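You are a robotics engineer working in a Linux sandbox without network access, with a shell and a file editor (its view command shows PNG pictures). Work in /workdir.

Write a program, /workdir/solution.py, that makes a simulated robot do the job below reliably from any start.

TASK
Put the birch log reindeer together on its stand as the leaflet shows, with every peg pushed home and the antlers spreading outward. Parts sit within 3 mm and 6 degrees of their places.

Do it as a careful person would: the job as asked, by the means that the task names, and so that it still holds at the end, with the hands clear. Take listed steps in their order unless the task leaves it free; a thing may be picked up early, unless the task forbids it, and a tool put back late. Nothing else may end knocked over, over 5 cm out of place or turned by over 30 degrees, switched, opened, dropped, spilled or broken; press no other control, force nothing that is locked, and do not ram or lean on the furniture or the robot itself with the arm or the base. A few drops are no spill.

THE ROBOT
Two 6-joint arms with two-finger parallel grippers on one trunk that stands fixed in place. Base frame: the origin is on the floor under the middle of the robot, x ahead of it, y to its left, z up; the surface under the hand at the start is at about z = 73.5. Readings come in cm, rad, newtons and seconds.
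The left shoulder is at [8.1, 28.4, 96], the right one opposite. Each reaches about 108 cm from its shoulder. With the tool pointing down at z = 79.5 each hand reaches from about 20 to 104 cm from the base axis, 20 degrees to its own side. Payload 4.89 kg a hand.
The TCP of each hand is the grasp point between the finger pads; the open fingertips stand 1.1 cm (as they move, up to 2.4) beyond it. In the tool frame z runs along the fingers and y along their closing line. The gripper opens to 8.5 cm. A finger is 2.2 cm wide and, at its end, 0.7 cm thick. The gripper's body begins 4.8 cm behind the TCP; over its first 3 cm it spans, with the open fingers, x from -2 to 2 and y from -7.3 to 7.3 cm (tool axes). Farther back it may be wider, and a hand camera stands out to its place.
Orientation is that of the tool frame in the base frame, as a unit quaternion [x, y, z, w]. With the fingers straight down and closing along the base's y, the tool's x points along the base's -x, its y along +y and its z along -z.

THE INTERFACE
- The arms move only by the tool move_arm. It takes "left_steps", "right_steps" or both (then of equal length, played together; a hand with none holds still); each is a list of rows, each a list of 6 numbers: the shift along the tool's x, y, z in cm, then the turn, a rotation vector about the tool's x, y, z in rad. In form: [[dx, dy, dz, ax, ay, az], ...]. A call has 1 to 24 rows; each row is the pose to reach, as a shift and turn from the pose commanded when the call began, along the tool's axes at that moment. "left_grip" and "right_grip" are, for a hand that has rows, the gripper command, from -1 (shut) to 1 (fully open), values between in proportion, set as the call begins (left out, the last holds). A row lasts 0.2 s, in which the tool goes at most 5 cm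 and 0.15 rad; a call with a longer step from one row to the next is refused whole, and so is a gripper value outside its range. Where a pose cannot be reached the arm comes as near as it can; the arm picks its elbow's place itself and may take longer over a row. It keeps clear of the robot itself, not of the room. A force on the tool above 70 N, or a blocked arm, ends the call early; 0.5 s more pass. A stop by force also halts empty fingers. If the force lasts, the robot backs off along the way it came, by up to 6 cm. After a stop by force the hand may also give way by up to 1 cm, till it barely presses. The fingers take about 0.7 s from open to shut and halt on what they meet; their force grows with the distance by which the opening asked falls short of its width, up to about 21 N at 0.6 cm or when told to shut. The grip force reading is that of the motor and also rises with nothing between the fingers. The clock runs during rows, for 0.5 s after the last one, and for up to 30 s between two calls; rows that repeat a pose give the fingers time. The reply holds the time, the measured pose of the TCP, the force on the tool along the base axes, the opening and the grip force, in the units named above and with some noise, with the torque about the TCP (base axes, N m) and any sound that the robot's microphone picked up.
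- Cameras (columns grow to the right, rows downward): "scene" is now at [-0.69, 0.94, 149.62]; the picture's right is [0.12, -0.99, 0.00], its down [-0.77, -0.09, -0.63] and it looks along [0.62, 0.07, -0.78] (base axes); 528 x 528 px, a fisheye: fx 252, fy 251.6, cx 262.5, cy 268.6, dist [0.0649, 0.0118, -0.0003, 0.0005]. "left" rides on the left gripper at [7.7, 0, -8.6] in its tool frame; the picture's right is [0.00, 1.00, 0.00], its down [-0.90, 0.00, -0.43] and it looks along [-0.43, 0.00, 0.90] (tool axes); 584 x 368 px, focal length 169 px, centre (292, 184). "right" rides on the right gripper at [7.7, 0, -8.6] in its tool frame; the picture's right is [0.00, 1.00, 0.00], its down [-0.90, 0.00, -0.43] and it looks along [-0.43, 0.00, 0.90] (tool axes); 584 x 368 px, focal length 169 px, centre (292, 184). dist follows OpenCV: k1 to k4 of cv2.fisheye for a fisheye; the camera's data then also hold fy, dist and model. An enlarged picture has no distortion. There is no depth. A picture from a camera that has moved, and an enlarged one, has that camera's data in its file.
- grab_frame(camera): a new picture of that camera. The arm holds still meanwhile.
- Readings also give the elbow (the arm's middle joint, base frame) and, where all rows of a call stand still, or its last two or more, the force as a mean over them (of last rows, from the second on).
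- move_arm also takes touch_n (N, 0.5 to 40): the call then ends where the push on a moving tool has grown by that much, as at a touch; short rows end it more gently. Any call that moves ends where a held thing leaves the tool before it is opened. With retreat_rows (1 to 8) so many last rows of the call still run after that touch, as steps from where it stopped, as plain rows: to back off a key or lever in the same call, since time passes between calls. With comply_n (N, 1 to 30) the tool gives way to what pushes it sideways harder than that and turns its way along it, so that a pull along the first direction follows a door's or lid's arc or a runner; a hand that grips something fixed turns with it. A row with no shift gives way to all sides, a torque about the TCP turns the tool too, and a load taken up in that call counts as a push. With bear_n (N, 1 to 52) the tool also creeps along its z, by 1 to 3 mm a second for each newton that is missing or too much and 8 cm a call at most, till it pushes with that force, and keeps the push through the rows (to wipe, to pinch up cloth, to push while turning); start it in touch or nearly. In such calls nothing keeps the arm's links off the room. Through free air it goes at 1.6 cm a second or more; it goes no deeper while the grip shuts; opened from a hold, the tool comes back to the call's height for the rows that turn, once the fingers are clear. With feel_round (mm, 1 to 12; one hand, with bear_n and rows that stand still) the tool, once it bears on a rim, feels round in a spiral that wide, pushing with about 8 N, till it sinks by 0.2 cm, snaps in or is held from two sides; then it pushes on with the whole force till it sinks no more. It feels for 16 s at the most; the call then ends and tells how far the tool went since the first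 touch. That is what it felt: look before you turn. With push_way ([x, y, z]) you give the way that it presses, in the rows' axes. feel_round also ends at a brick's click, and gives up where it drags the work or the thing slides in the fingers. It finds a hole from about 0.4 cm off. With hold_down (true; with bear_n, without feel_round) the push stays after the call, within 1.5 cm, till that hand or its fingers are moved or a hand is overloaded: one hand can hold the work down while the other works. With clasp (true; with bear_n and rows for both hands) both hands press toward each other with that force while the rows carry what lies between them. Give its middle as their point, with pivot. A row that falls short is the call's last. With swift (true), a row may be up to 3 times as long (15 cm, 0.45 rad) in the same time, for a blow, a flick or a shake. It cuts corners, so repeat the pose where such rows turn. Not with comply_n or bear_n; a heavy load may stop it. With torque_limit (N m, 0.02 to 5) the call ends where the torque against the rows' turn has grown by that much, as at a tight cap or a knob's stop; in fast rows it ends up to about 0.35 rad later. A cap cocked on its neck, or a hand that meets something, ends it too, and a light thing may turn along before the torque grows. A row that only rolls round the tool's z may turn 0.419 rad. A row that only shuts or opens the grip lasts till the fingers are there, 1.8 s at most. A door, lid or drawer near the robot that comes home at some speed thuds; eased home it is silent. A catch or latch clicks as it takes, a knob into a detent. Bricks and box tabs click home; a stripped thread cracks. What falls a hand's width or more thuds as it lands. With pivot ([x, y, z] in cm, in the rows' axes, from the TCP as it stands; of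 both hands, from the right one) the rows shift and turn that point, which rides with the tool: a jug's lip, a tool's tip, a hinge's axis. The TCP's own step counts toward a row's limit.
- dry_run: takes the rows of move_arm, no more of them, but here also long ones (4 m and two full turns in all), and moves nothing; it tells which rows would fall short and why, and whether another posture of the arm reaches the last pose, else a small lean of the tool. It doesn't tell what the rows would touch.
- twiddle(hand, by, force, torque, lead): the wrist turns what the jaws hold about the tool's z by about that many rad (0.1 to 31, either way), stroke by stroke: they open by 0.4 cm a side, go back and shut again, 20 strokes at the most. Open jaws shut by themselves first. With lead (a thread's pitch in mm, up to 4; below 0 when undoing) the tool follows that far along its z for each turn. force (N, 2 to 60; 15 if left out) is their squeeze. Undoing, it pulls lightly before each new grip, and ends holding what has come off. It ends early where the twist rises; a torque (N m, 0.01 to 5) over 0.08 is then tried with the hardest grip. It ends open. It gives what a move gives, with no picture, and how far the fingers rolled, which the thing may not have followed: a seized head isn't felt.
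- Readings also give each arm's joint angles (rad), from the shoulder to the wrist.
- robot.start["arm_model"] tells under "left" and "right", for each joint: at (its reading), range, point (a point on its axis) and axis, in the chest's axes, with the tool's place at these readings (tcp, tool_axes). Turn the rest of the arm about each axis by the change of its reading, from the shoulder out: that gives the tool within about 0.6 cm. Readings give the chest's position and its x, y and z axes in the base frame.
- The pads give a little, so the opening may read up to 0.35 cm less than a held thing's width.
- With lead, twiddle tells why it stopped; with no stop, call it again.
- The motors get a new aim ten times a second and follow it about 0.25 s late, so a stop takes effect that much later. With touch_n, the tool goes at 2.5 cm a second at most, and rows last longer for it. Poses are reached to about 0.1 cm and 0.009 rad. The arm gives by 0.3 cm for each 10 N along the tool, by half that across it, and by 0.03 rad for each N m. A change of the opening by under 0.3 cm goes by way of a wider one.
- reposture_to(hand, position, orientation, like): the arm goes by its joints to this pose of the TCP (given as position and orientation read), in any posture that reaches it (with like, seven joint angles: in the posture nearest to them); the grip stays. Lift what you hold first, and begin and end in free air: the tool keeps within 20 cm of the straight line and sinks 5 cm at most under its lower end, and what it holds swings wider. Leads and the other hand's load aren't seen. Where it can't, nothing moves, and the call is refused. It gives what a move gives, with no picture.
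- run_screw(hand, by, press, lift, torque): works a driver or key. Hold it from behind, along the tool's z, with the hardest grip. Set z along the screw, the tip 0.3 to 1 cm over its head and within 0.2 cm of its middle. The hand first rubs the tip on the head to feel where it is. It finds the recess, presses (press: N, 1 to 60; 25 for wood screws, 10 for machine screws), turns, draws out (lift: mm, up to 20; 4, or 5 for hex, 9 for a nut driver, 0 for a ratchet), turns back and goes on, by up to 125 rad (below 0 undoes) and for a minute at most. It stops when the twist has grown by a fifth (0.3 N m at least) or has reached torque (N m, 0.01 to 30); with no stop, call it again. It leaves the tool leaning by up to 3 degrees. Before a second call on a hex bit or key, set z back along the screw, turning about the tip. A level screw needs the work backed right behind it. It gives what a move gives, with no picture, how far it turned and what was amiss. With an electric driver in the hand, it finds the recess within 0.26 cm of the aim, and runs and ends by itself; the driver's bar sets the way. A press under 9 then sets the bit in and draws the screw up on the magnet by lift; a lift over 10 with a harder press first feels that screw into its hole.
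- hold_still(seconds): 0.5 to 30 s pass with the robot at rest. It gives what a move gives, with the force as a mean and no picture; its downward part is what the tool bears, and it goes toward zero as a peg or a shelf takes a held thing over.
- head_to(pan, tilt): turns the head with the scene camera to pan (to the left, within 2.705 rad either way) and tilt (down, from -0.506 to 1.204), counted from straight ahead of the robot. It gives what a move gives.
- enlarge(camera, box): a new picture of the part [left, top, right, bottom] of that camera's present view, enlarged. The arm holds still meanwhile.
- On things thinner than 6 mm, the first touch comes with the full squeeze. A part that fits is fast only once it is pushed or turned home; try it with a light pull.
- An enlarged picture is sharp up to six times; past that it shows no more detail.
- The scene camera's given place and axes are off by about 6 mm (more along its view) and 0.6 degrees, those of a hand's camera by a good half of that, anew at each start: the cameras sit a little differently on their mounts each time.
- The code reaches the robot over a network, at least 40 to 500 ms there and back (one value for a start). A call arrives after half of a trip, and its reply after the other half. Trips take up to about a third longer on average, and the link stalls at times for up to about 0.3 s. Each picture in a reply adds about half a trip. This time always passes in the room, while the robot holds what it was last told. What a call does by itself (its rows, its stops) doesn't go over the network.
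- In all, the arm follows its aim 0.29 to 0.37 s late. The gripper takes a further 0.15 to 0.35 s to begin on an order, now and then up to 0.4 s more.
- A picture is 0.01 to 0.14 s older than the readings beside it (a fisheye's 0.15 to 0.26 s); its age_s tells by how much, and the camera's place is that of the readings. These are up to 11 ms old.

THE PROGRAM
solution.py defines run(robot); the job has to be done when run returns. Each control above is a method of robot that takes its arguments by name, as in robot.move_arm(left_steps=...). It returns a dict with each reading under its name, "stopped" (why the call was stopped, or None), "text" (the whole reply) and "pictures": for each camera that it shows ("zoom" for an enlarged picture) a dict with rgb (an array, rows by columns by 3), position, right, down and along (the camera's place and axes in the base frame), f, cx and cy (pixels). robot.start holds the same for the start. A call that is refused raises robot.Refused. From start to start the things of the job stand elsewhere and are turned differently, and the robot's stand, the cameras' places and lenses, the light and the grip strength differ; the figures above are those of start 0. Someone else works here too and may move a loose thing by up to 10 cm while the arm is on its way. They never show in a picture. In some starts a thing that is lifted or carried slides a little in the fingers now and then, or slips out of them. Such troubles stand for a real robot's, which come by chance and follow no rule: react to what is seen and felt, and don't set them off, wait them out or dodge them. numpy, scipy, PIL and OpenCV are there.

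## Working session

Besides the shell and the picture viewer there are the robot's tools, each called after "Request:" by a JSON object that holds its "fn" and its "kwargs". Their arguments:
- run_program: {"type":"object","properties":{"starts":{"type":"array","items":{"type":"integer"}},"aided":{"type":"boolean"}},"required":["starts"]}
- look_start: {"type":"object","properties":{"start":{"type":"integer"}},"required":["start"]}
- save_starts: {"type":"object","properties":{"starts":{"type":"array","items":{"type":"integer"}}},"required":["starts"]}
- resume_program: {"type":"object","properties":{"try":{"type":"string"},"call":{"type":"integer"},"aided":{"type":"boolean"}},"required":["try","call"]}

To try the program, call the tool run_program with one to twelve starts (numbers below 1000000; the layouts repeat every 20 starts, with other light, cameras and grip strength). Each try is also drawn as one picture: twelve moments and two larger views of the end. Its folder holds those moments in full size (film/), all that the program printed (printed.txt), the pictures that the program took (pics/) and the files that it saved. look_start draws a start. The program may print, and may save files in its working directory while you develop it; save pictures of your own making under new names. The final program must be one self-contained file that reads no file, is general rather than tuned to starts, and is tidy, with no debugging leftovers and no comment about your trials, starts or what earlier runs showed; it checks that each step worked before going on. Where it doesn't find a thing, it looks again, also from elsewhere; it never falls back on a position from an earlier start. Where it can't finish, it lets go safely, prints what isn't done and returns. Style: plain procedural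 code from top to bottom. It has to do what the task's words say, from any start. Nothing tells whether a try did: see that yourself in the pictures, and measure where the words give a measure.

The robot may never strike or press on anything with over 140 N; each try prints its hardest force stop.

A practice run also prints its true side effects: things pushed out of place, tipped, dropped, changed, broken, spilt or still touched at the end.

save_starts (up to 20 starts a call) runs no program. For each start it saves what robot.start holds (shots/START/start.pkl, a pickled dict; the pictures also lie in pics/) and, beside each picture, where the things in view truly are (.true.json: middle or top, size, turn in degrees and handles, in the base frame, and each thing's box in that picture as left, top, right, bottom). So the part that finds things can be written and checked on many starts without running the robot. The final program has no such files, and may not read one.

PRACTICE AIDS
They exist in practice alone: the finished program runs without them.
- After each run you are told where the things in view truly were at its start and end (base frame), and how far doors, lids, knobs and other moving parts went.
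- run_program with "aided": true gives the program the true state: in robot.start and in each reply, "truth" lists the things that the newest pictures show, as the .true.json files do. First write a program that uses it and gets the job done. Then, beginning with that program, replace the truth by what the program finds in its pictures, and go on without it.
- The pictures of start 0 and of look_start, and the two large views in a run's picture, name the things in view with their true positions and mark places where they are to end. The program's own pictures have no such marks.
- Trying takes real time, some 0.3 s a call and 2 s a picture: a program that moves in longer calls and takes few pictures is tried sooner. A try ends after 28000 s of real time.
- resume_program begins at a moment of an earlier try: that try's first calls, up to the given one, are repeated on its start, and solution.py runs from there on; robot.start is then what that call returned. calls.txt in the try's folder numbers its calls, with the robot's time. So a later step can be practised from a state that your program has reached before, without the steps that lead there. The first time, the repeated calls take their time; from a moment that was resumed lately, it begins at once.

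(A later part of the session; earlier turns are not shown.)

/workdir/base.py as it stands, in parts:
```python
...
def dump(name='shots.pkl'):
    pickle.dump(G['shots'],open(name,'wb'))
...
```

View /workdir/pics/a.png

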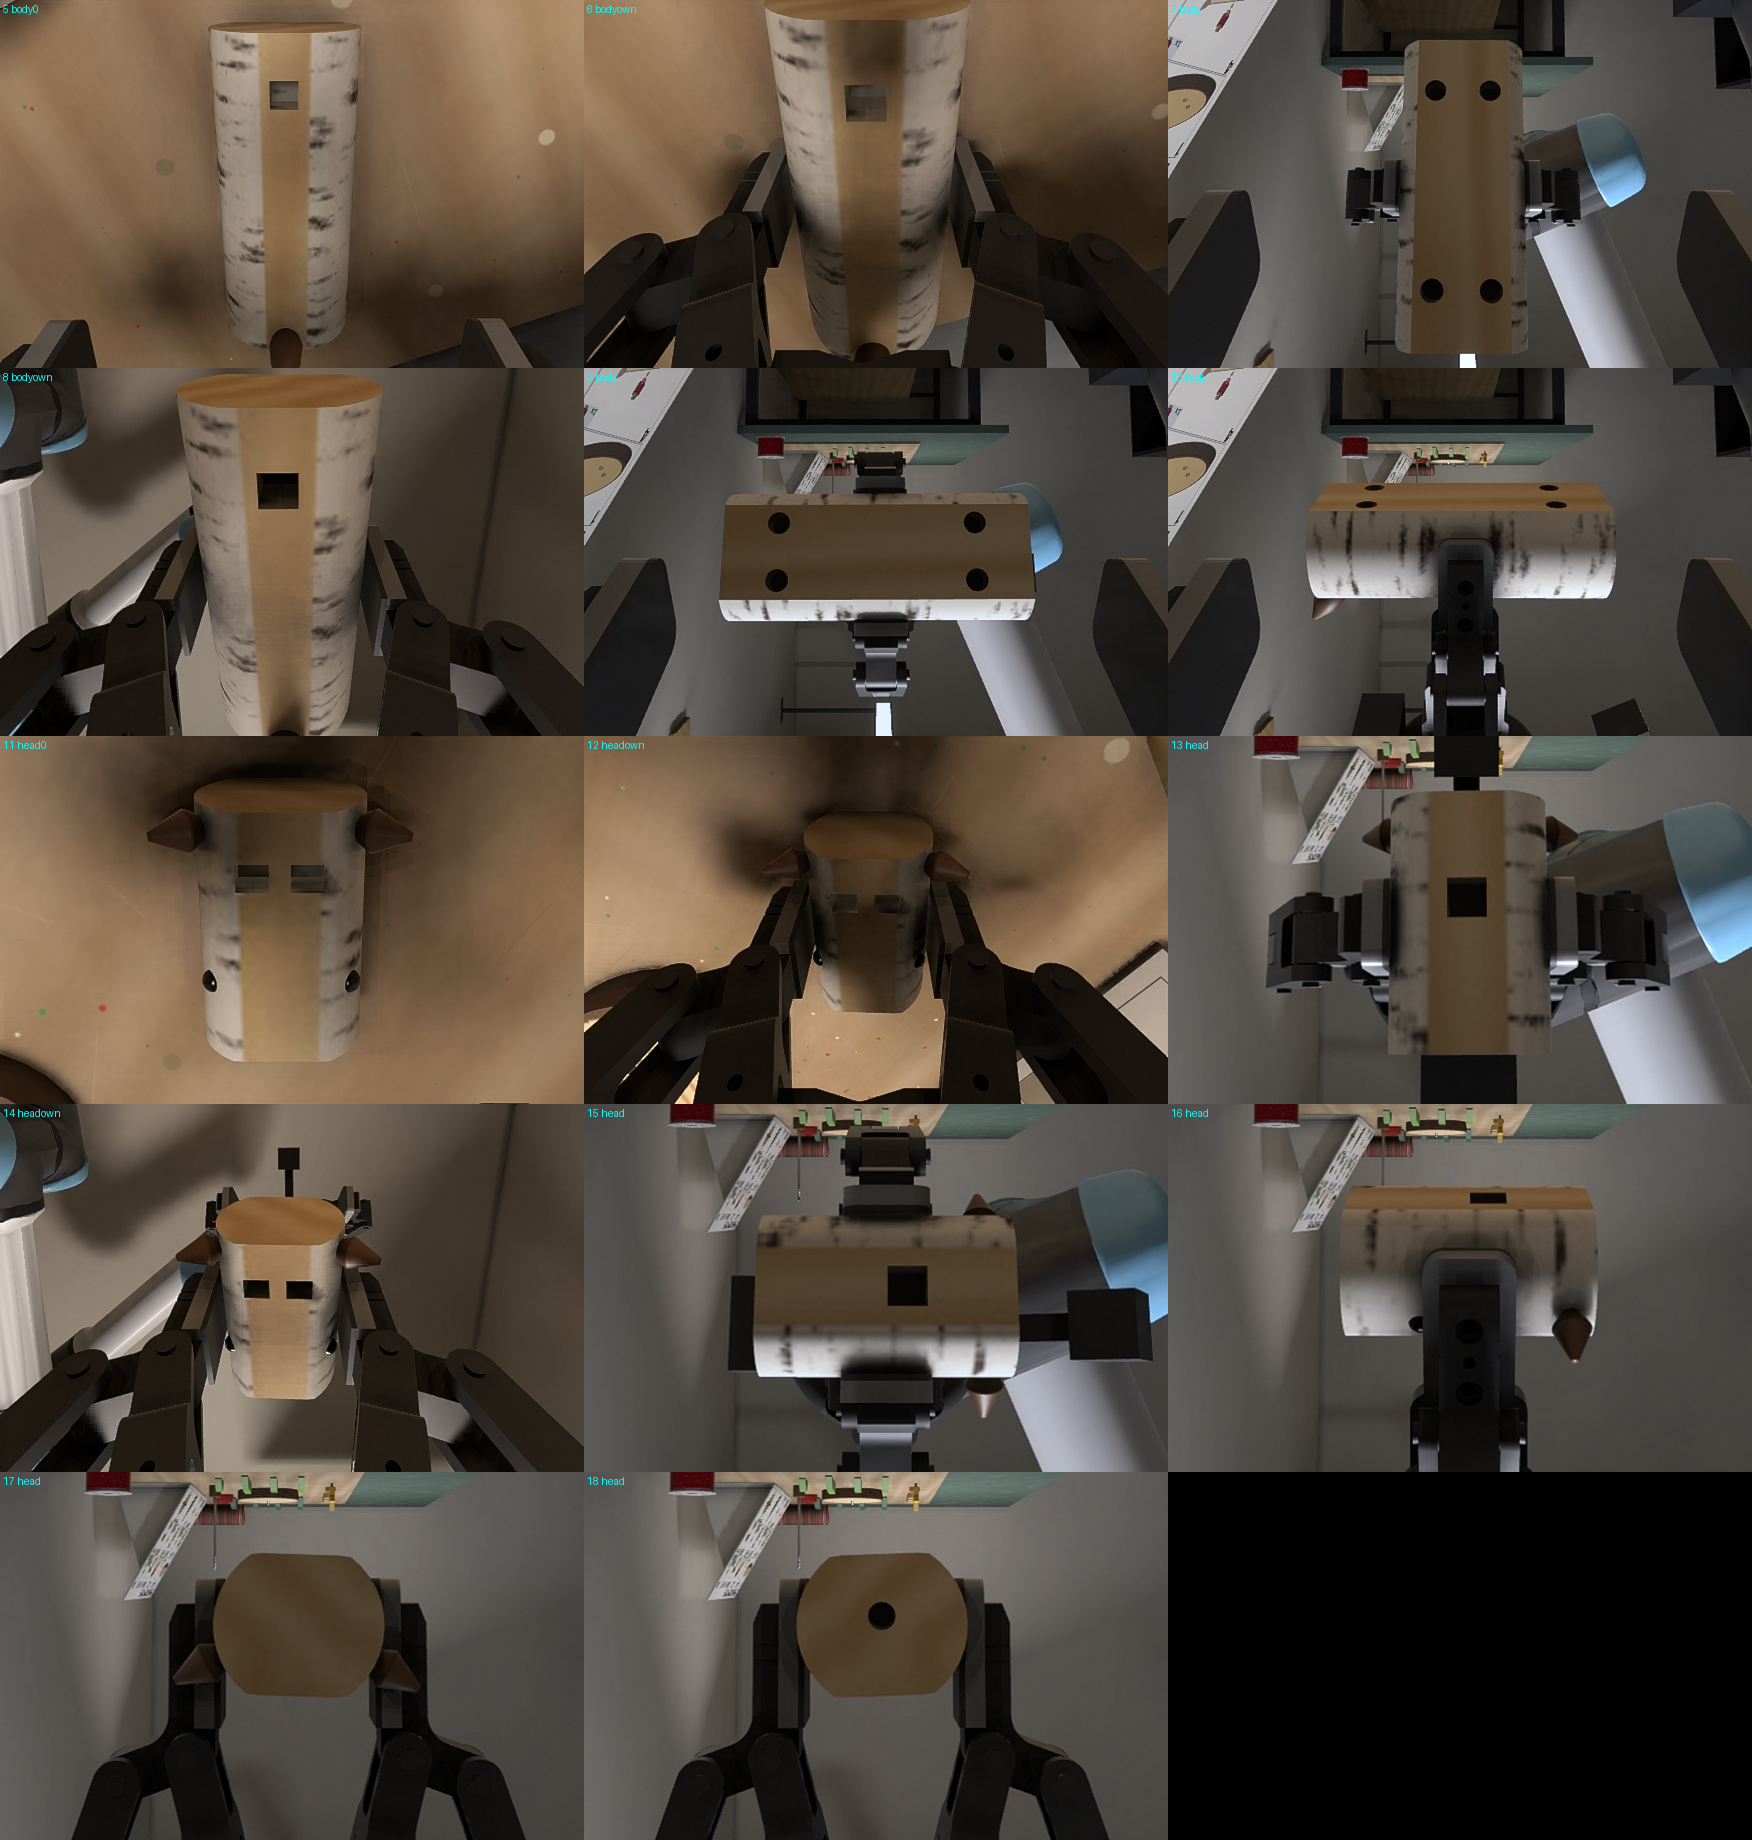

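View /workdir/pics/b.png

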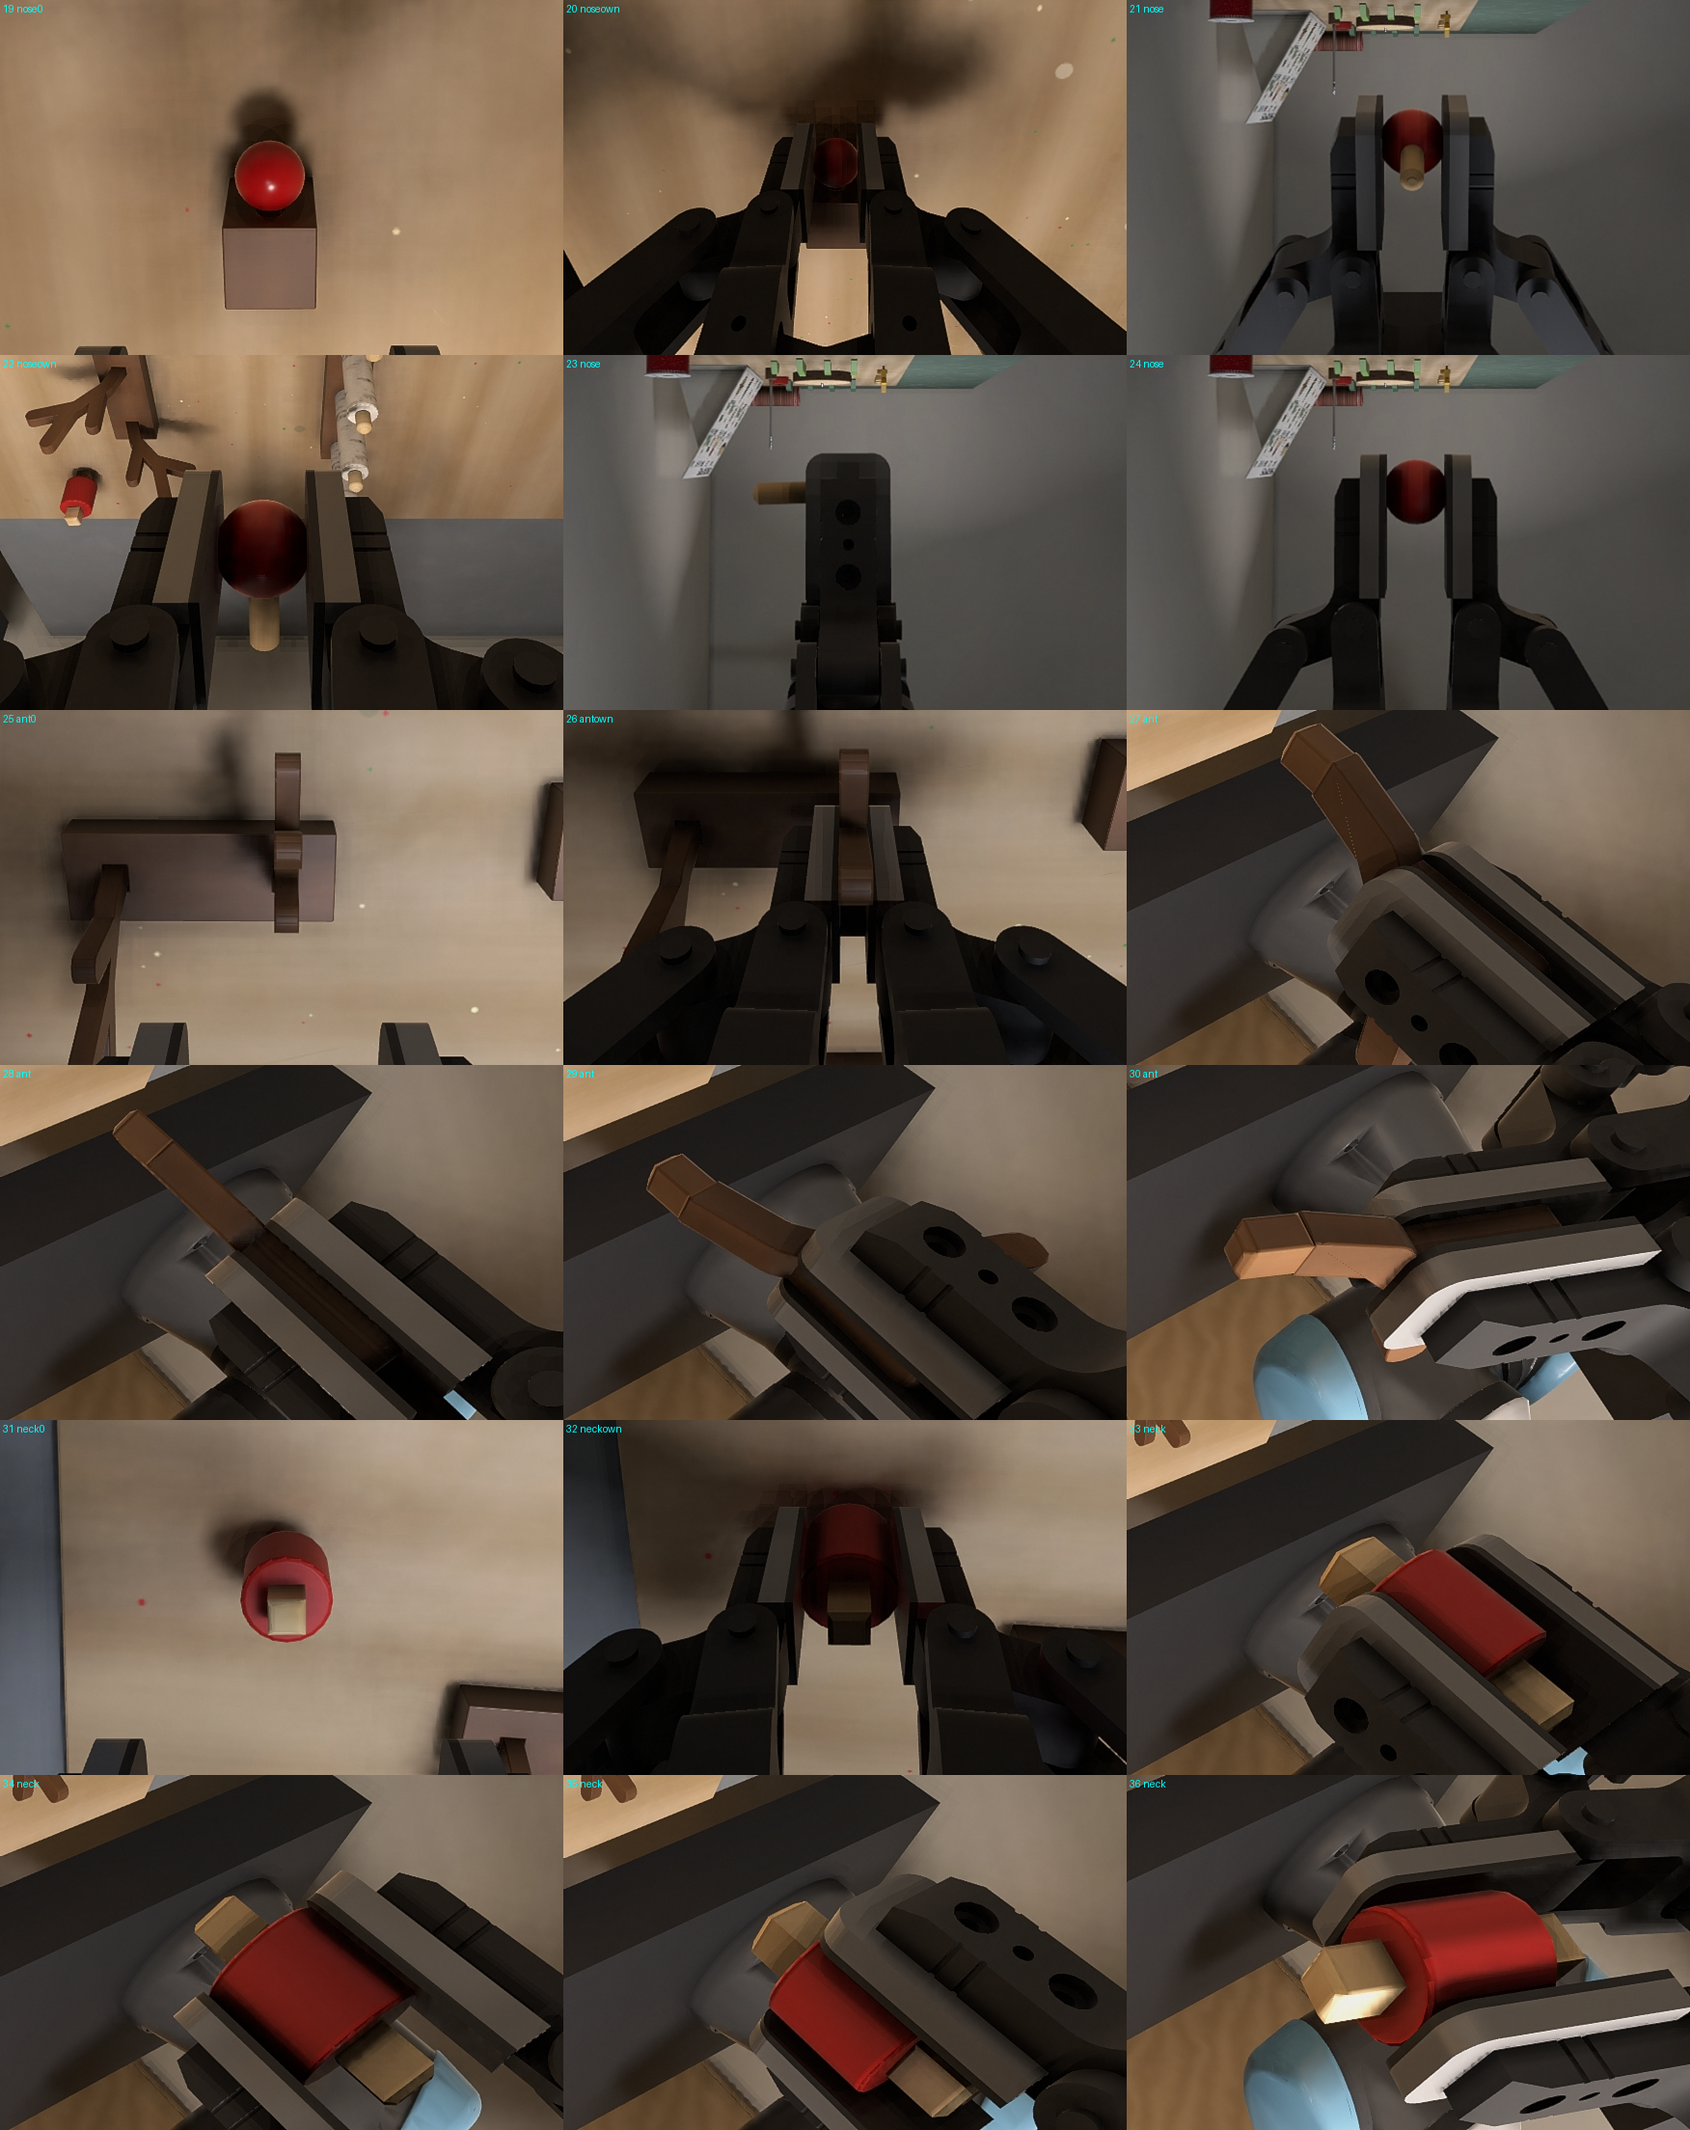

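```bash
mkdir -p /workdir/src && cd /workdir && cat > src/10_geometry.py <<'EOF'
import numpy as np
import cv2
from scipy.optimize import least_squares
from scipy.spatial import ConvexHull
from scipy.spatial.transform import Rotation

# ---------------------------------------------------------------- poses (4 x 4, cm)


def shift(x=0.0, y=0.0, z=0.0):
    pose = np.eye(4)
    pose[:3, 3] = x, y, z
    return pose


def turn(x=0.0, y=0.0, z=0.0):
    """The pose that turns by a rotation vector given in degrees."""
    pose = np.eye(4)
    pose[:3, :3] = Rotation.from_rotvec([x, y, z], degrees=True).as_matrix()
    return pose


def inverse(pose):
    back = np.eye(4)
    back[:3, :3] = pose[:3, :3].T
    back[:3, 3] = -pose[:3, :3].T @ pose[:3, 3]
    return back


def apply(pose, points):
    return np.asarray(points, float) @ pose[:3, :3].T + pose[:3, 3]


def as_row(pose):
    return np.r_[pose[:3, 3], Rotation.from_matrix(pose[:3, :3]).as_rotvec()]


def from_row(row):
    return shift(*row[:3]) @ turn(*np.degrees(row[3:]))


def placed_at(pose, point):
    moved = pose.copy()
    moved[:3, 3] = point
    return moved


def unit(vectors):
    return vectors / np.maximum(np.linalg.norm(vectors, axis=-1, keepdims=True), 1e-9)


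def heading(pose):
    return np.degrees(np.arctan2(pose[1, 0], pose[0, 0]))


def angle_between(a, b):
    return np.degrees(np.arccos(np.clip(unit(np.asarray(a, float)) @ unit(np.asarray(b, float)), -1, 1)))


def apart(a, b):
    """How far two poses differ: (cm, degrees)."""
    row = as_row(inverse(a) @ b)
    return np.linalg.norm(row[:3]), np.degrees(np.linalg.norm(row[3:]))


# ---------------------------------------------------------------- shapes: convex solids and drawn lines


def box(x, y, z):
    return np.array([[a, b, c] for a in x for b in y for c in z], float)


def ring(radius, z=0.0, sides=32):
    angles = (np.arange(sides) + 0.5) * 2 * np.pi / sides
    return np.c_[radius * np.cos(angles), radius * np.sin(angles), np.full(sides, z)]


def oblong(half_x, half_y, z=0.0):
    return np.array([[-half_x, -half_y, z], [half_x, -half_y, z], [half_x, half_y, z], [-half_x, half_y, z]])


def ball(radius):
    levels = np.linspace(-1.5, 1.5, 17)
    return np.vstack([ring(radius * np.cos(a), radius * np.sin(a)) for a in levels])


def log_section(radius, axis_z, top):
    """The corners (y, z) of a round log that is planed flat below and above, from the foot up its +y side."""
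    angles = np.linspace(np.arcsin(-axis_z / radius), np.arcsin((top - axis_z) / radius), 25)
    return np.c_[radius * np.cos(angles), axis_z + radius * np.sin(angles)]


def planed_log(half_length, section):
    return np.array([[x, side * y, z] for x in (-half_length, half_length) for side in (-1, 1) for y, z in section])


def solid(points):
    """A convex solid as its corners and its face planes."""
    planes = np.unique(np.round(ConvexHull(points).equations, 4), axis=0)
    return {"corners": np.asarray(points, float), "planes": planes}


def moved_solid(pose, piece):
    normals = piece["planes"][:, :3] @ pose[:3, :3].T
    planes = np.c_[normals, piece["planes"][:, 3] - normals @ pose[:3, 3]]
    return {"corners": apply(pose, piece["corners"]), "planes": planes}


def shape(pieces, lines=(), blocks=(), spacing=0.12):
    """Points along the edges of convex pieces and along lines (points, face normal) drawn on them.

    Blocks belong to the shape and hide things, but their own edges are not looked for.
    """
    edges = []
    for points in pieces:
        hull = ConvexHull(points)
        normals = hull.equations[:, :3]
        for i, neighbours in enumerate(hull.neighbors):
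            for k, j in enumerate(neighbours):
                if j > i and normals[i] @ normals[j] < 0.99999:
                    a, b = points[np.delete(hull.simplices[i], k)]
                    edges.append((a, b, normals[i], normals[j], normals[i] @ normals[j] < 0.9))
    for points, normal in lines:
        ends = zip(points, np.roll(points, -1, axis=0)) if len(points) > 2 else [points]
        edges += [(a, b, normal, normal, True) for a, b in ends]
    samples = []
    for a, b, first, second, sharp in edges:
        length = np.linalg.norm(b - a)
        count = max(1, round(length / spacing))
        for part in (np.arange(count) + 0.5) / count:
            samples.append(np.r_[a + part * (b - a), (b - a) / length, first, second, sharp, length / count])
    samples = np.array(samples)
    return {"points": samples[:, 0:3], "along": samples[:, 3:6], "first": samples[:, 6:9], "second": samples[:, 9:12],
            "sharp": samples[:, 12] > 0, "length": samples[:, 13],
            "solids": [solid(points) for points in list(pieces) + list(blocks)]}


def hidden(points, eye, solids):
    """Which points lie behind one of the solids, as seen from the eye."""
    rays = eye - points
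    behind = np.zeros(len(points), bool)
    for piece in solids:
        normals, offsets = piece["planes"][:, :3], piece["planes"][:, 3]
        height = points @ normals.T + offsets + 0.015
        slope = rays @ normals.T
        slope[np.abs(slope) < 1e-9] = 1e-9
        crossing = -height / slope
        enters = np.where(slope < 0, crossing, 0.0).max(axis=1).clip(min=0.0)
        leaves = np.where(slope > 0, crossing, 1.0).min(axis=1).clip(max=1.0)
        behind |= leaves > enters
    return behind
EOF
cat > src/30_vision.py <<'EOF'
# ---------------------------------------------------------------- pictures and outline fitting


def project(view, points):
    """Pixel places (columns, rows) of points in a view."""
    local = apply(inverse(view["pose"]), points)
    return local[..., :2] / np.maximum(local[..., 2:], 0.1) * view["f"] + view["centre"]


def read_pixels(image, places, outside=cv2.BORDER_REPLICATE):
    places = np.asarray(places, np.float32)
    return cv2.remap(image, places[..., 0], places[..., 1], cv2.INTER_LINEAR, borderMode=outside)


def make_view(picture, pose, hiders=()):
    smooth = cv2.GaussianBlur(picture["rgb"].astype(np.float32), (0, 0), 0.9)
    return {"image": smooth, "pose": pose, "f": picture["f"], "centre": np.array([picture["cx"], picture["cy"]]) - 0.5,
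            "hiders": list(hiders), "carrier": np.eye(4)}


def outline(form, pose, view):
    """The visible edge points of a shape, with the way across each edge and the length it stands for."""
    eye = apply(inverse(pose), view["pose"][:3, 3])
    sight = unit(eye - form["points"])
    first, second = (sight * form["first"]).sum(1), (sight * form["second"]).sum(1)
    keep = np.flatnonzero(np.where(form["sharp"], np.maximum(first, second) > 0.05, first * second < 0))
    world = apply(pose, form["points"][keep])
    places = project(view, world)
    rows, columns = view["image"].shape[:2]
    framed = (places.min(axis=1) > 4) & (places[:, 0] < columns - 5) & (places[:, 1] < rows - 5)
    keep, world = keep[framed], world[framed]
    keep = keep[~hidden(form["points"][keep], eye, form["solids"]) & ~hidden(world, view["pose"][:3, 3], view["hiders"])]
    across = np.cross(form["along"][keep], sight[keep])
    length = form["length"][keep] * np.linalg.norm(across, axis=1)
    rounded = form["first"][keep] + form["second"][keep]
    across = np.where(form["sharp"][keep, None], across, np.cross(np.cross(sight[keep], rounded), sight[keep]))
    return form["points"][keep], unit(across), length


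def edge_normals(view, points, across):
    """Pixel places of edge points, the unit normals of the edges there, and pixels per cm along these."""
    places = project(view, points)
    tangents = np.cross(unit(points - view["pose"][:3, 3]), across)
    normals = unit(project(view, points + 0.01 * tangents) - places)[:, ::-1] * [1, -1]
    scale = ((project(view, points + 0.01 * across) - places) * normals).sum(1) / 0.01
    return places, normals * np.sign(scale)[:, None], np.abs(scale)


def edge_strength(profiles):
    """How clear an edge is at each step of colour profiles; a change of hue counts more than one of shade."""
    change = (profiles[:, 2:] - profiles[:, :-2]) / 2
    level = cv2.blur(profiles, (7, 1))[:, 1:-1] + 12
    relative = change / level
    shade = relative.mean(axis=2)
    hue = np.linalg.norm(relative - shade[..., None], axis=2)
    return np.hypot(shade, 2.5 * hue)


def edges_near(view, places, normals, reach):
    """Edges in the picture along the normals: their distances in pixels and how clear they are (0 to 1)."""
    steps = np.arange(-reach - 2, reach + 3, dtype=float)
    strength = edge_strength(read_pixels(view["image"], places[:, None] + steps[None, :, None] * normals[:, None]))
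    before, here, after = strength[:, :-2], strength[:, 1:-1], strength[:, 2:]
    peak = (here >= before) & (here > after)
    distance = steps[2:-2] + np.where(peak, 0.5 * (after - before) / np.maximum(2 * here - before - after, 1e-6), 0)
    return distance, np.where(peak, here ** 2 / (here ** 2 + 0.05 ** 2), 0.0)


def nudged(pose, change):
    """A pose shifted and turned about its own origin, along the axes of the frame it is given in."""
    return placed_at(from_row(change) @ pose, pose[:3, 3] + change[:3])


def edge_equations(form, pose, view, slack):
    """For each visible edge point: the way to its edge (cm), a weight, the edge's clearness and the Jacobian."""
    carrier = view["carrier"]
    points, across, length = outline(form, carrier @ pose, view)
    if len(points) < 3:
        return np.zeros((0, 10))
    points, across = apply(pose, points), across @ pose[:3, :3].T
    places, normals, scale = edge_normals(view, apply(carrier, points), across @ carrier[:3, :3].T)
    width = np.maximum(slack * scale, 1.0)[:, None]
    distance, clear = edges_near(view, places, normals, int(min(2.5 * np.median(width), 60)) + 1)
    support = clear * np.exp(-0.5 * (distance / width) ** 2)
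    pull = support ** 2
    offset = (pull * distance).sum(1) / (pull.sum(1) + 1e-12) / scale
    best = support.max(axis=1)
    weight = best * length / 0.3 * (scale / width[:, 0]) ** 2
    return np.c_[offset, weight, best, length, across, np.cross(points - pose[:3, 3], across)]


def fit(form, guess, views, spread, slack=0.3):
    """The pose near a guess at which a shape's outline lies on the views' edges, and how well it does (0 to 1).

    spread is how far the guess may be off: three shifts (cm) and three turns (degrees). slack (cm) is how far
    from the outline edges are looked for at first.
    """
    firmness = np.diag(1 / np.maximum(np.r_[spread[:3], np.radians(spread[3:])], 1e-5) ** 2)
    pose, score = guess, 0.0
    while True:
        for _ in range(3):
            terms = np.vstack([edge_equations(form, pose, view, slack) for view in views])
            if len(terms) < 12:
                return guess, 0.0
            offset, weight, best, length, jacobian = terms[:, 0], terms[:, 1], terms[:, 2], terms[:, 3], terms[:, 4:]
            strayed = np.r_[pose[:3, 3] - guess[:3, 3], Rotation.from_matrix(pose[:3, :3] @ guess[:3, :3].T).as_rotvec()]
            normal = jacobian.T @ (weight[:, None] * jacobian) + firmness
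            pose = nudged(pose, np.linalg.solve(normal, jacobian.T @ (weight * offset) - firmness @ strayed))
            score = best @ length / length.sum()
        if slack <= 0.031:
            return pose, score
        slack = max(0.03, slack * 0.6)
EOF
cat > dev.py <<'EOF'
import glob,pickle,sys
for f in sorted(glob.glob('/workdir/src/[1-3]*.py')): exec(open(f).read())
np.set_printoptions(precision=3,suppress=True,linewidth=170)
from PIL import Image, ImageDraw
MOUNT=np.eye(4); MOUNT[:3,:3]=np.array([[0,1,0],[-.9022,0,-.4314],[-.4314,0,.9022]]).T; MOUNT[:3,:3]=Rotation.from_matrix(MOUNT[:3,:3]).as_matrix()
def toolpose(s):
    T=np.eye(4); T[:3,:3]=Rotation.from_matrix(np.stack([s['right'],s['down'],s['along']],1)).as_matrix()@MOUNT[:3,:3].T; T[:3,3]=s['pose'][0]; return T
def draw(view,items,scale=2,crop=True):
    im=np.clip(view['image'],0,255); allp=[]
    im=(255*(im/255)**0.7).astype(np.uint8)
    im=cv2.resize(im,None,fx=scale,fy=scale,interpolation=cv2.INTER_CUBIC)
    for form,pose in items:
        T=view['carrier']@pose; p,_,_=outline(form,T,view)
        if not len(p): continue
        uv=(project(view,apply(T,p))+.5)*scale-.5; allp.append(uv)
        for u in uv: cv2.rectangle(im,(int(round(u[0])),int(round(u[1]))),(int(round(u[0]))+(scale>1.4),int(round(u[1]))+(scale>1.4)),(0,255,255),-1)
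    if crop and allp:
        a=np.vstack(allp); l,t=np.maximum(a.min(0)-30,0).astype(int); r,b=(a.max(0)+30).astype(int); im=im[t:b,l:r]
    return im
def sheet(ims,out='/workdir/pics/a.png',W=1700):
    x=y=h=0; pos=[]
    for im in ims:
        if x+im.shape[1]>W and x: x=0;y+=h;h=0
        pos.append((x,y)); x+=im.shape[1]+2; h=max(h,im.shape[0]+2)
    M=np.zeros((y+h,max(p[0]+i.shape[1] for p,i in zip(pos,ims)),3),np.uint8)
    for (x,y),im in zip(pos,ims): M[y:y+im.shape[0],x:x+im.shape[1]]=im
    Image.fromarray(M).save(out)
EOF
cat > cal2.py <<'EOF'
exec(open('dev.py').read())
A=[s for s in pickle.load(open('runs/005_start0/shots.pkl','rb')) if s['tag']=='cal'][2:]
B=[s for s in pickle.load(open('runs/007_start0/shots.pkl','rb')) if s['tag']=='cal']
H=np.array([[a*1.15,b*4,0] for a in(-1,1) for b in(-1,1)])
form=shape([],[(ring(.42)+h,np.array([0,0,1.])) for h in H])
out={}
for name,S in(('right',A),('left',B)):
  for mode in('tcp','cam'):
    def tp(s):
        T=toolpose(s)
        if mode=='cam': T[:3,3]=s['position']-T[:3,:3]@[7.7,0,-8.7]
        return T
    def campose(s,x): return tp(s)@shift(*(x[:3]+[7.7,0,-8.7]))@MOUNT@turn(*x[3:6])
    x=np.r_[np.zeros(6),42.55,10,76.4,0]
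    if name=='right': x[:6]=[0,-.14,.3,.65,.15,0]
    else: x[:6]=[.1,.35,.4,.26,0,0]
    uv=[]
    for s in S:
        v=make_view(s,campose(s,x)); T,sc=fit(form,shift(*x[6:9]),[v],[1,1,1,0,0,1],0.3)
        u=[]
        for h in H:
            f1=shape([],[(ring(.42),np.array([0,0,1.]))]); T1,sc=fit(f1,T@shift(*h),[v],[1,1,1,0,0,0],0.05); u.append(project(v,T1[:3,3]))
        uv.append(np.array(u))
    def res(x): return np.concatenate([(project(dict(pose=campose(s,x),f=s['f'],centre=np.array([s['cx'],s['cy']])-.5),apply(shift(*x[6:9])@turn(z=x[9]),H))-u).ravel() for s,u in zip(S,uv)])
    sol=least_squares(res,x); print(name,mode,sol.x,np.std(sol.fun))
    if mode=='tcp': out[name]=shift(*(sol.x[:3]+[7.7,0,-8.7]))@MOUNT@turn(*sol.x[3:6]); print(sol.fun.reshape(-1,8))
pickle.dump(out,open('cal_start0.pkl','wb'))
EOF
python3 cal2.py
```

```text
right tcp [-0.207 -0.143  0.248  0.613  0.183 -0.047 42.566 10.003 76.414 -0.023] 0.4215252087020485
[[-0.048  0.582 -0.075  0.563 -0.083  0.541 -0.092  0.426]
 [ 0.022  0.596 -0.109  0.615 -0.004  0.494 -0.13   0.563]
 [-0.225  0.834 -0.492  0.842 -0.265  0.85  -0.358  0.745]
 [-0.061 -0.455 -0.363 -0.312 -0.092 -0.47  -0.386 -0.353]
 [ 0.553 -0.325  0.269 -0.209  0.582 -0.373  0.147 -0.365]
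 [-0.075 -1.222  0.285 -1.15  -0.051 -1.01   0.311 -1.02 ]
 [-0.384  0.465 -0.339  0.387 -0.297  0.479 -0.372  0.275]
 [ 0.063 -0.225  0.257 -0.173  0.042 -0.116  0.266 -0.071]
 [ 0.298 -0.164  0.093 -0.229  0.227 -0.167  0.121 -0.259]
 [-0.141 -0.031 -0.307 -0.156 -0.202  0.053 -0.281  0.027]
 [ 0.243  0.149  0.537  0.164  0.382  0.047  0.485  0.227]]
right cam [-0.218 -0.143  0.161  0.635  0.165 -0.026 42.51  10.05  76.557 -0.042] 0.40084064252229873
left tcp [ 0.117  0.401  0.394  0.31  -0.131  0.162 42.571 10.013 76.427 -0.068] 0.141273091210828
[[-0.034 -0.058  0.051 -0.102  0.025 -0.18   0.057 -0.139]
 [ 0.236  0.286 -0.203  0.149  0.222  0.185 -0.064  0.091]
 [-0.134 -0.097 -0.021 -0.207  0.009 -0.101 -0.039 -0.124]
 [ 0.125 -0.113  0.07  -0.066  0.178 -0.102  0.017 -0.132]
 [-0.265  0.134 -0.008  0.15  -0.207  0.204 -0.02   0.193]]
left cam [ 0.145  0.354  0.336  0.248 -0.012  0.142 42.506 10.054 76.402 -0.031] 0.2754092036039422
```

```bash
cd /workdir && cat > geo.py <<'EOF'
exec(open('dev.py').read())
CAL=pickle.load(open('cal_start0.pkl','rb'))
def V(s,hiders=()): return make_view(s,toolpose(s)@CAL[s['hand']],hiders)
S3=pickle.load(open('runs/003_start0/shots.pkl','rb'));S4=pickle.load(open('runs/004_start0/shots.pkl','rb'));S6=pickle.load(open('runs/006_start0/shots.pkl','rb'));S7=pickle.load(open('runs/007_start0/shots.pkl','rb'))
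DOWN=turn(y=180)
def TP(p,rv): return shift(*p)@turn(*rv)@DOWN
UP=np.array([0,0,1.]);X=np.array([1.,0,0])
def fingers(T,w):
    tip=-3.23+np.sqrt(5.7**2-(w/2-.55)**2); out=[]
    for s in(-1,1):
        out+=[box((-1.2,1.2),(s*(w/2-.08),s*(w/2+.8)),(tip-4,tip+.1)),box((-1.1,1.1),(s*w/2,s*(w/2+1.6)),(tip-6,tip-.6)),np.vstack([box((-1.9,1.9),(s*w/2,s*(w/2+1.8)),[tip-4]),box((-2,2),(s*.2,s*min(7.4,w/2+5.5)),[-5.5,-9])])]
    return [moved_solid(T,solid(b)) for b in out+[box((-2,2),(-4,4),(-4.7,-12))]]
def body(g):
    sec=log_section(g['r'],g['zc'],g['top']); 
    tail=apply(shift(g['tx'],0,g['top'])@turn(y=25),np.vstack([ring(.75,0,8),ring(.75,.7,8),ring(.2,2,8)]))
    return shape([planed_log(g['L'],sec)],[(oblong(g['hs'],g['hs'],g['top'])+[g['hx'],0,0],UP)]+[(np.array([[-g['L'],s*g['tw'],g['top']],[g['L'],s*g['tw'],g['top']]]),UP) for s in(-1,1)]+[(ring(g['hr'])+[g['ox']+a*4,b*1.15,0],-UP) for a in(-1,1) for b in(-1,1)],[tail])
def head(g):
    sec=log_section(g['r'],g['zc'],g['top'])
    ears=[apply(shift(2.5,s*1.7,2.45)@turn(x=-s*62),np.vstack([ring(.5,0,8),ring(.55,.6,8),ring(.15,1.45,8)])) for s in(-1,1)]
    return shape([planed_log(g['L'],sec)],[(oblong(g['ax'],g['ay'],g['top'])+[g['apx'],s*g['apy'],0],UP) for s in(-1,1)]+[(oblong(g['hs'],g['hs'])+[g['hx'],0,0],-UP),(apply(shift(-g['L'],0,g['nz'])@turn(y=90),ring(g['nr'])),-X)]+[(np.array([[-g['L'],s*g['tw'],g['top']],[g['L'],s*g['tw'],g['top']]]),UP) for s in(-1,1)],ears)
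def tune(make,g,groups,keys,spread=(1,1,1,5,5,5),steps=(.08,.04,.02,.01)):
    def ev(g,slack):
        f=make(g); tot=0; Ts=[]
        for vs,T in groups:
            T,sc=fit(f,T,vs,spread,slack); tot+=sc*len(vs); Ts.append(T)
        return tot,Ts
    for st in steps:
        best,Ts=ev(g,.3 if st==steps[0] else .06); groups[:]=[(vs,T) for (vs,_),T in zip(groups,Ts)]
        for k in keys:
            for d in(st,-st):
                while True:
                    g2=dict(g); g2[k]+=d; sc,Ts=ev(g2,.05)
                    if sc>best+1e-4: best=sc; g=g2; groups[:]=[(vs,T) for (vs,_),T in zip(groups,Ts)]
                    else: break
        print(st,best/sum(len(v) for v,_ in groups),{k:round(v,3) for k,v in g.items()},flush=True)
    return g
def held(i,T,w,S=S7):
    v=V(S[i],fingers(T,w)); v['carrier']=T; return v
EOF
grep -E '^(body|head)' runs/007_start0/printed.txt | cut -c1-75
cat > geo1.py <<'EOF'
exec(open('geo.py').read())
import re
L=[l for l in open('runs/007_start0/printed.txt') if l.startswith(('body','head'))]
P=[TP(*[np.fromstring(x,sep=' ') for x in re.findall(r'\[(.*?)\]',l)[:2]]) for l in L]
g=dict(L=6.25,r=2.7,zc=1.87,top=4.43,hs=.52,hx=-4.2,hr=.44,ox=0,tx=5.7,tw=.85)
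T0=shift(55.45,41.55,74.4)@turn(z=66)
groups=[([V(S7[5]),V(S3[14]),V(S3[15]),V(S3[16]),V(S4[18])],T0),([held(7,P[1],5.4),held(8,toolpose(S7[8]),5.4),held(9,P[2],5.4),held(10,P[3],5.4)],inverse(P[0])@T0)]
g=tune(body,g,groups,['L','zc','top','hs','hx','hr','ox','tw','r'])
print([as_row(T) for _,T in groups])
ims=[draw(v,[(body(g),T)],1.2) for vs,T in groups for v in vs][3:]
g=dict(L=3.1,r=2.0,zc=1.68,top=3.36,hs=.48,hx=.5,ax=.33,ay=.42,apx=1.45,apy=.68,nz=1.45,nr=.33,tw=.95)
T0=shift(46.3,27.2,74.4)@turn(z=121)
groups=[([V(S7[11]),V(S3[17]),V(S3[18]),V(S3[19]),V(S4[19]),V(S4[20])],T0),([held(13,P[5],4),held(14,toolpose(S7[14]),4),held(15,P[6],4),held(16,P[7],4)],inverse(P[4])@T0)]
groups+=[([held(17,TP([45,2,99],[0,0,90]),4)],groups[1][1]),([held(18,TP([45,2,99],[0,0,-90]),4)],groups[1][1])]
g=tune(head,g,groups,['zc','top','hs','hx','ax','ay','apx','apy','nz','nr','tw','r','L'])
print([as_row(T) for _,T in groups])
ims+=[draw(v,[(head(g),T)],1.2) for vs,T in groups for v in vs][3:]
sheet(ims)
EOF
time python3 geo1.py
```

```text
body t 32.2 p [55.26 41.52 77.32] rv [ 0.    0.   66.08] F [1.0, 0.1, 0.4] 
body t 39.4 p [45.15  1.98 98.95] rv [-61.87 -61.6  -73.43] F [-0.1, -0.4, 
body t 43.4 p [45.06  1.97 98.99] rv [-79.86   0.    -0.25] F [0.4, -0.6, -
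body t 46.5 p [45.01  2.01 98.96] rv [-20.04   0.12  -0.12] F [0.1, -0.3, -
head t 63.2 p [46.37 27.24 77.27] rv [  0.     0.   -58.92] F [-0.4, -0.1, 
head t 68.4 p [44.97  2.08 98.95] rv [-61.7  -61.98 -74.1 ] F [-0.2, -0.2, 
head t 72.4 p [44.93  2.   99.02] rv [-79.86   0.12   0.12] F [-0.2, 0.3, 0
head t 75.5 p [44.96  2.   99.06] rv [-20.15   0.23   0.23] F [-0.4, 0.2, 0
0.08 0.7219895195870288 {'L': 6.25, 'r': 2.7, 'zc': 1.95, 'top': 4.43, 'hs': 0.36, 'hx': -4.2, 'hr': 0.44, 'ox': 0, 'tx': 5.7, 'tw': 0.85}
0.04 0.7571138094012534 {'L': 6.25, 'r': 2.7, 'zc': 1.91, 'top': 4.39, 'hs': 0.36, 'hx': -4.2, 'hr': 0.44, 'ox': 0, 'tx': 5.7, 'tw': 0.81}
0.02 0.7639544118809294 {'L': 6.25, 'r': 2.7, 'zc': 1.91, 'top': 4.39, 'hs': 0.36, 'hx': -4.2, 'hr': 0.42, 'ox': 0, 'tx': 5.7, 'tw': 0.83}
0.01 0.7681977264309021 {'L': 6.26, 'r': 2.69, 'zc': 1.91, 'top': 4.39, 'hs': 0.35, 'hx': -4.19, 'hr': 0.43, 'ox': 0, 'tx': 5.7, 'tw': 0.82}
[array([55.547, 41.593, 74.418, -0.017, -0.013,  1.153]), array([-0.165, -0.022,  2.903, -0.002,  3.141,  0.017])]
0.08 0.5667894502797517 {'L': 3.1, 'r': 2.0, 'zc': 1.76, 'top': 3.36, 'hs': 0.48, 'hx': 0.5, 'ax': 0.41, 'ay': 0.34, 'apx': 1.53, 'apy': 0.6, 'nz': 1.53, 'nr': 0.33, 'tw': 0.95}
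0.04 0.5980514537184078 {'L': 3.1, 'r': 2.0, 'zc': 1.76, 'top': 3.4, 'hs': 0.48, 'hx': 0.5, 'ax': 0.37, 'ay': 0.38, 'apx': 1.53, 'apy': 0.64, 'nz': 1.53, 'nr': 0.33, 'tw': 0.91}
0.02 0.6136686498640088 {'L': 3.1, 'r': 2.0, 'zc': 1.78, 'top': 3.42, 'hs': 0.48, 'hx': 0.5, 'ax': 0.37, 'ay': 0.38, 'apx': 1.53, 'apy': 0.64, 'nz': 1.53, 'nr': 0.33, 'tw': 0.91}
0.01 0.6199250048149079 {'L': 3.1, 'r': 2.0, 'zc': 1.78, 'top': 3.42, 'hs': 0.48, 'hx': 0.5, 'ax': 0.37, 'ay': 0.38, 'apx': 1.53, 'apy': 0.63, 'nz': 1.53, 'nr': 0.32, 'tw': 0.92}
[array([46.323, 27.2  , 74.281, -0.003,  0.001,  2.109]), array([0.004, 0.029, 2.863, 3.12 , 0.003, 0.009]), array([ 0.173,  0.081,  3.175,  3.107, -0.006, -0.094]), array([-0.159,  0.08 ,  3.195,  3.103,  0.001,  0.106])]
real	4m11.423s
user	2m57.204s
sys	0m1.471s
```

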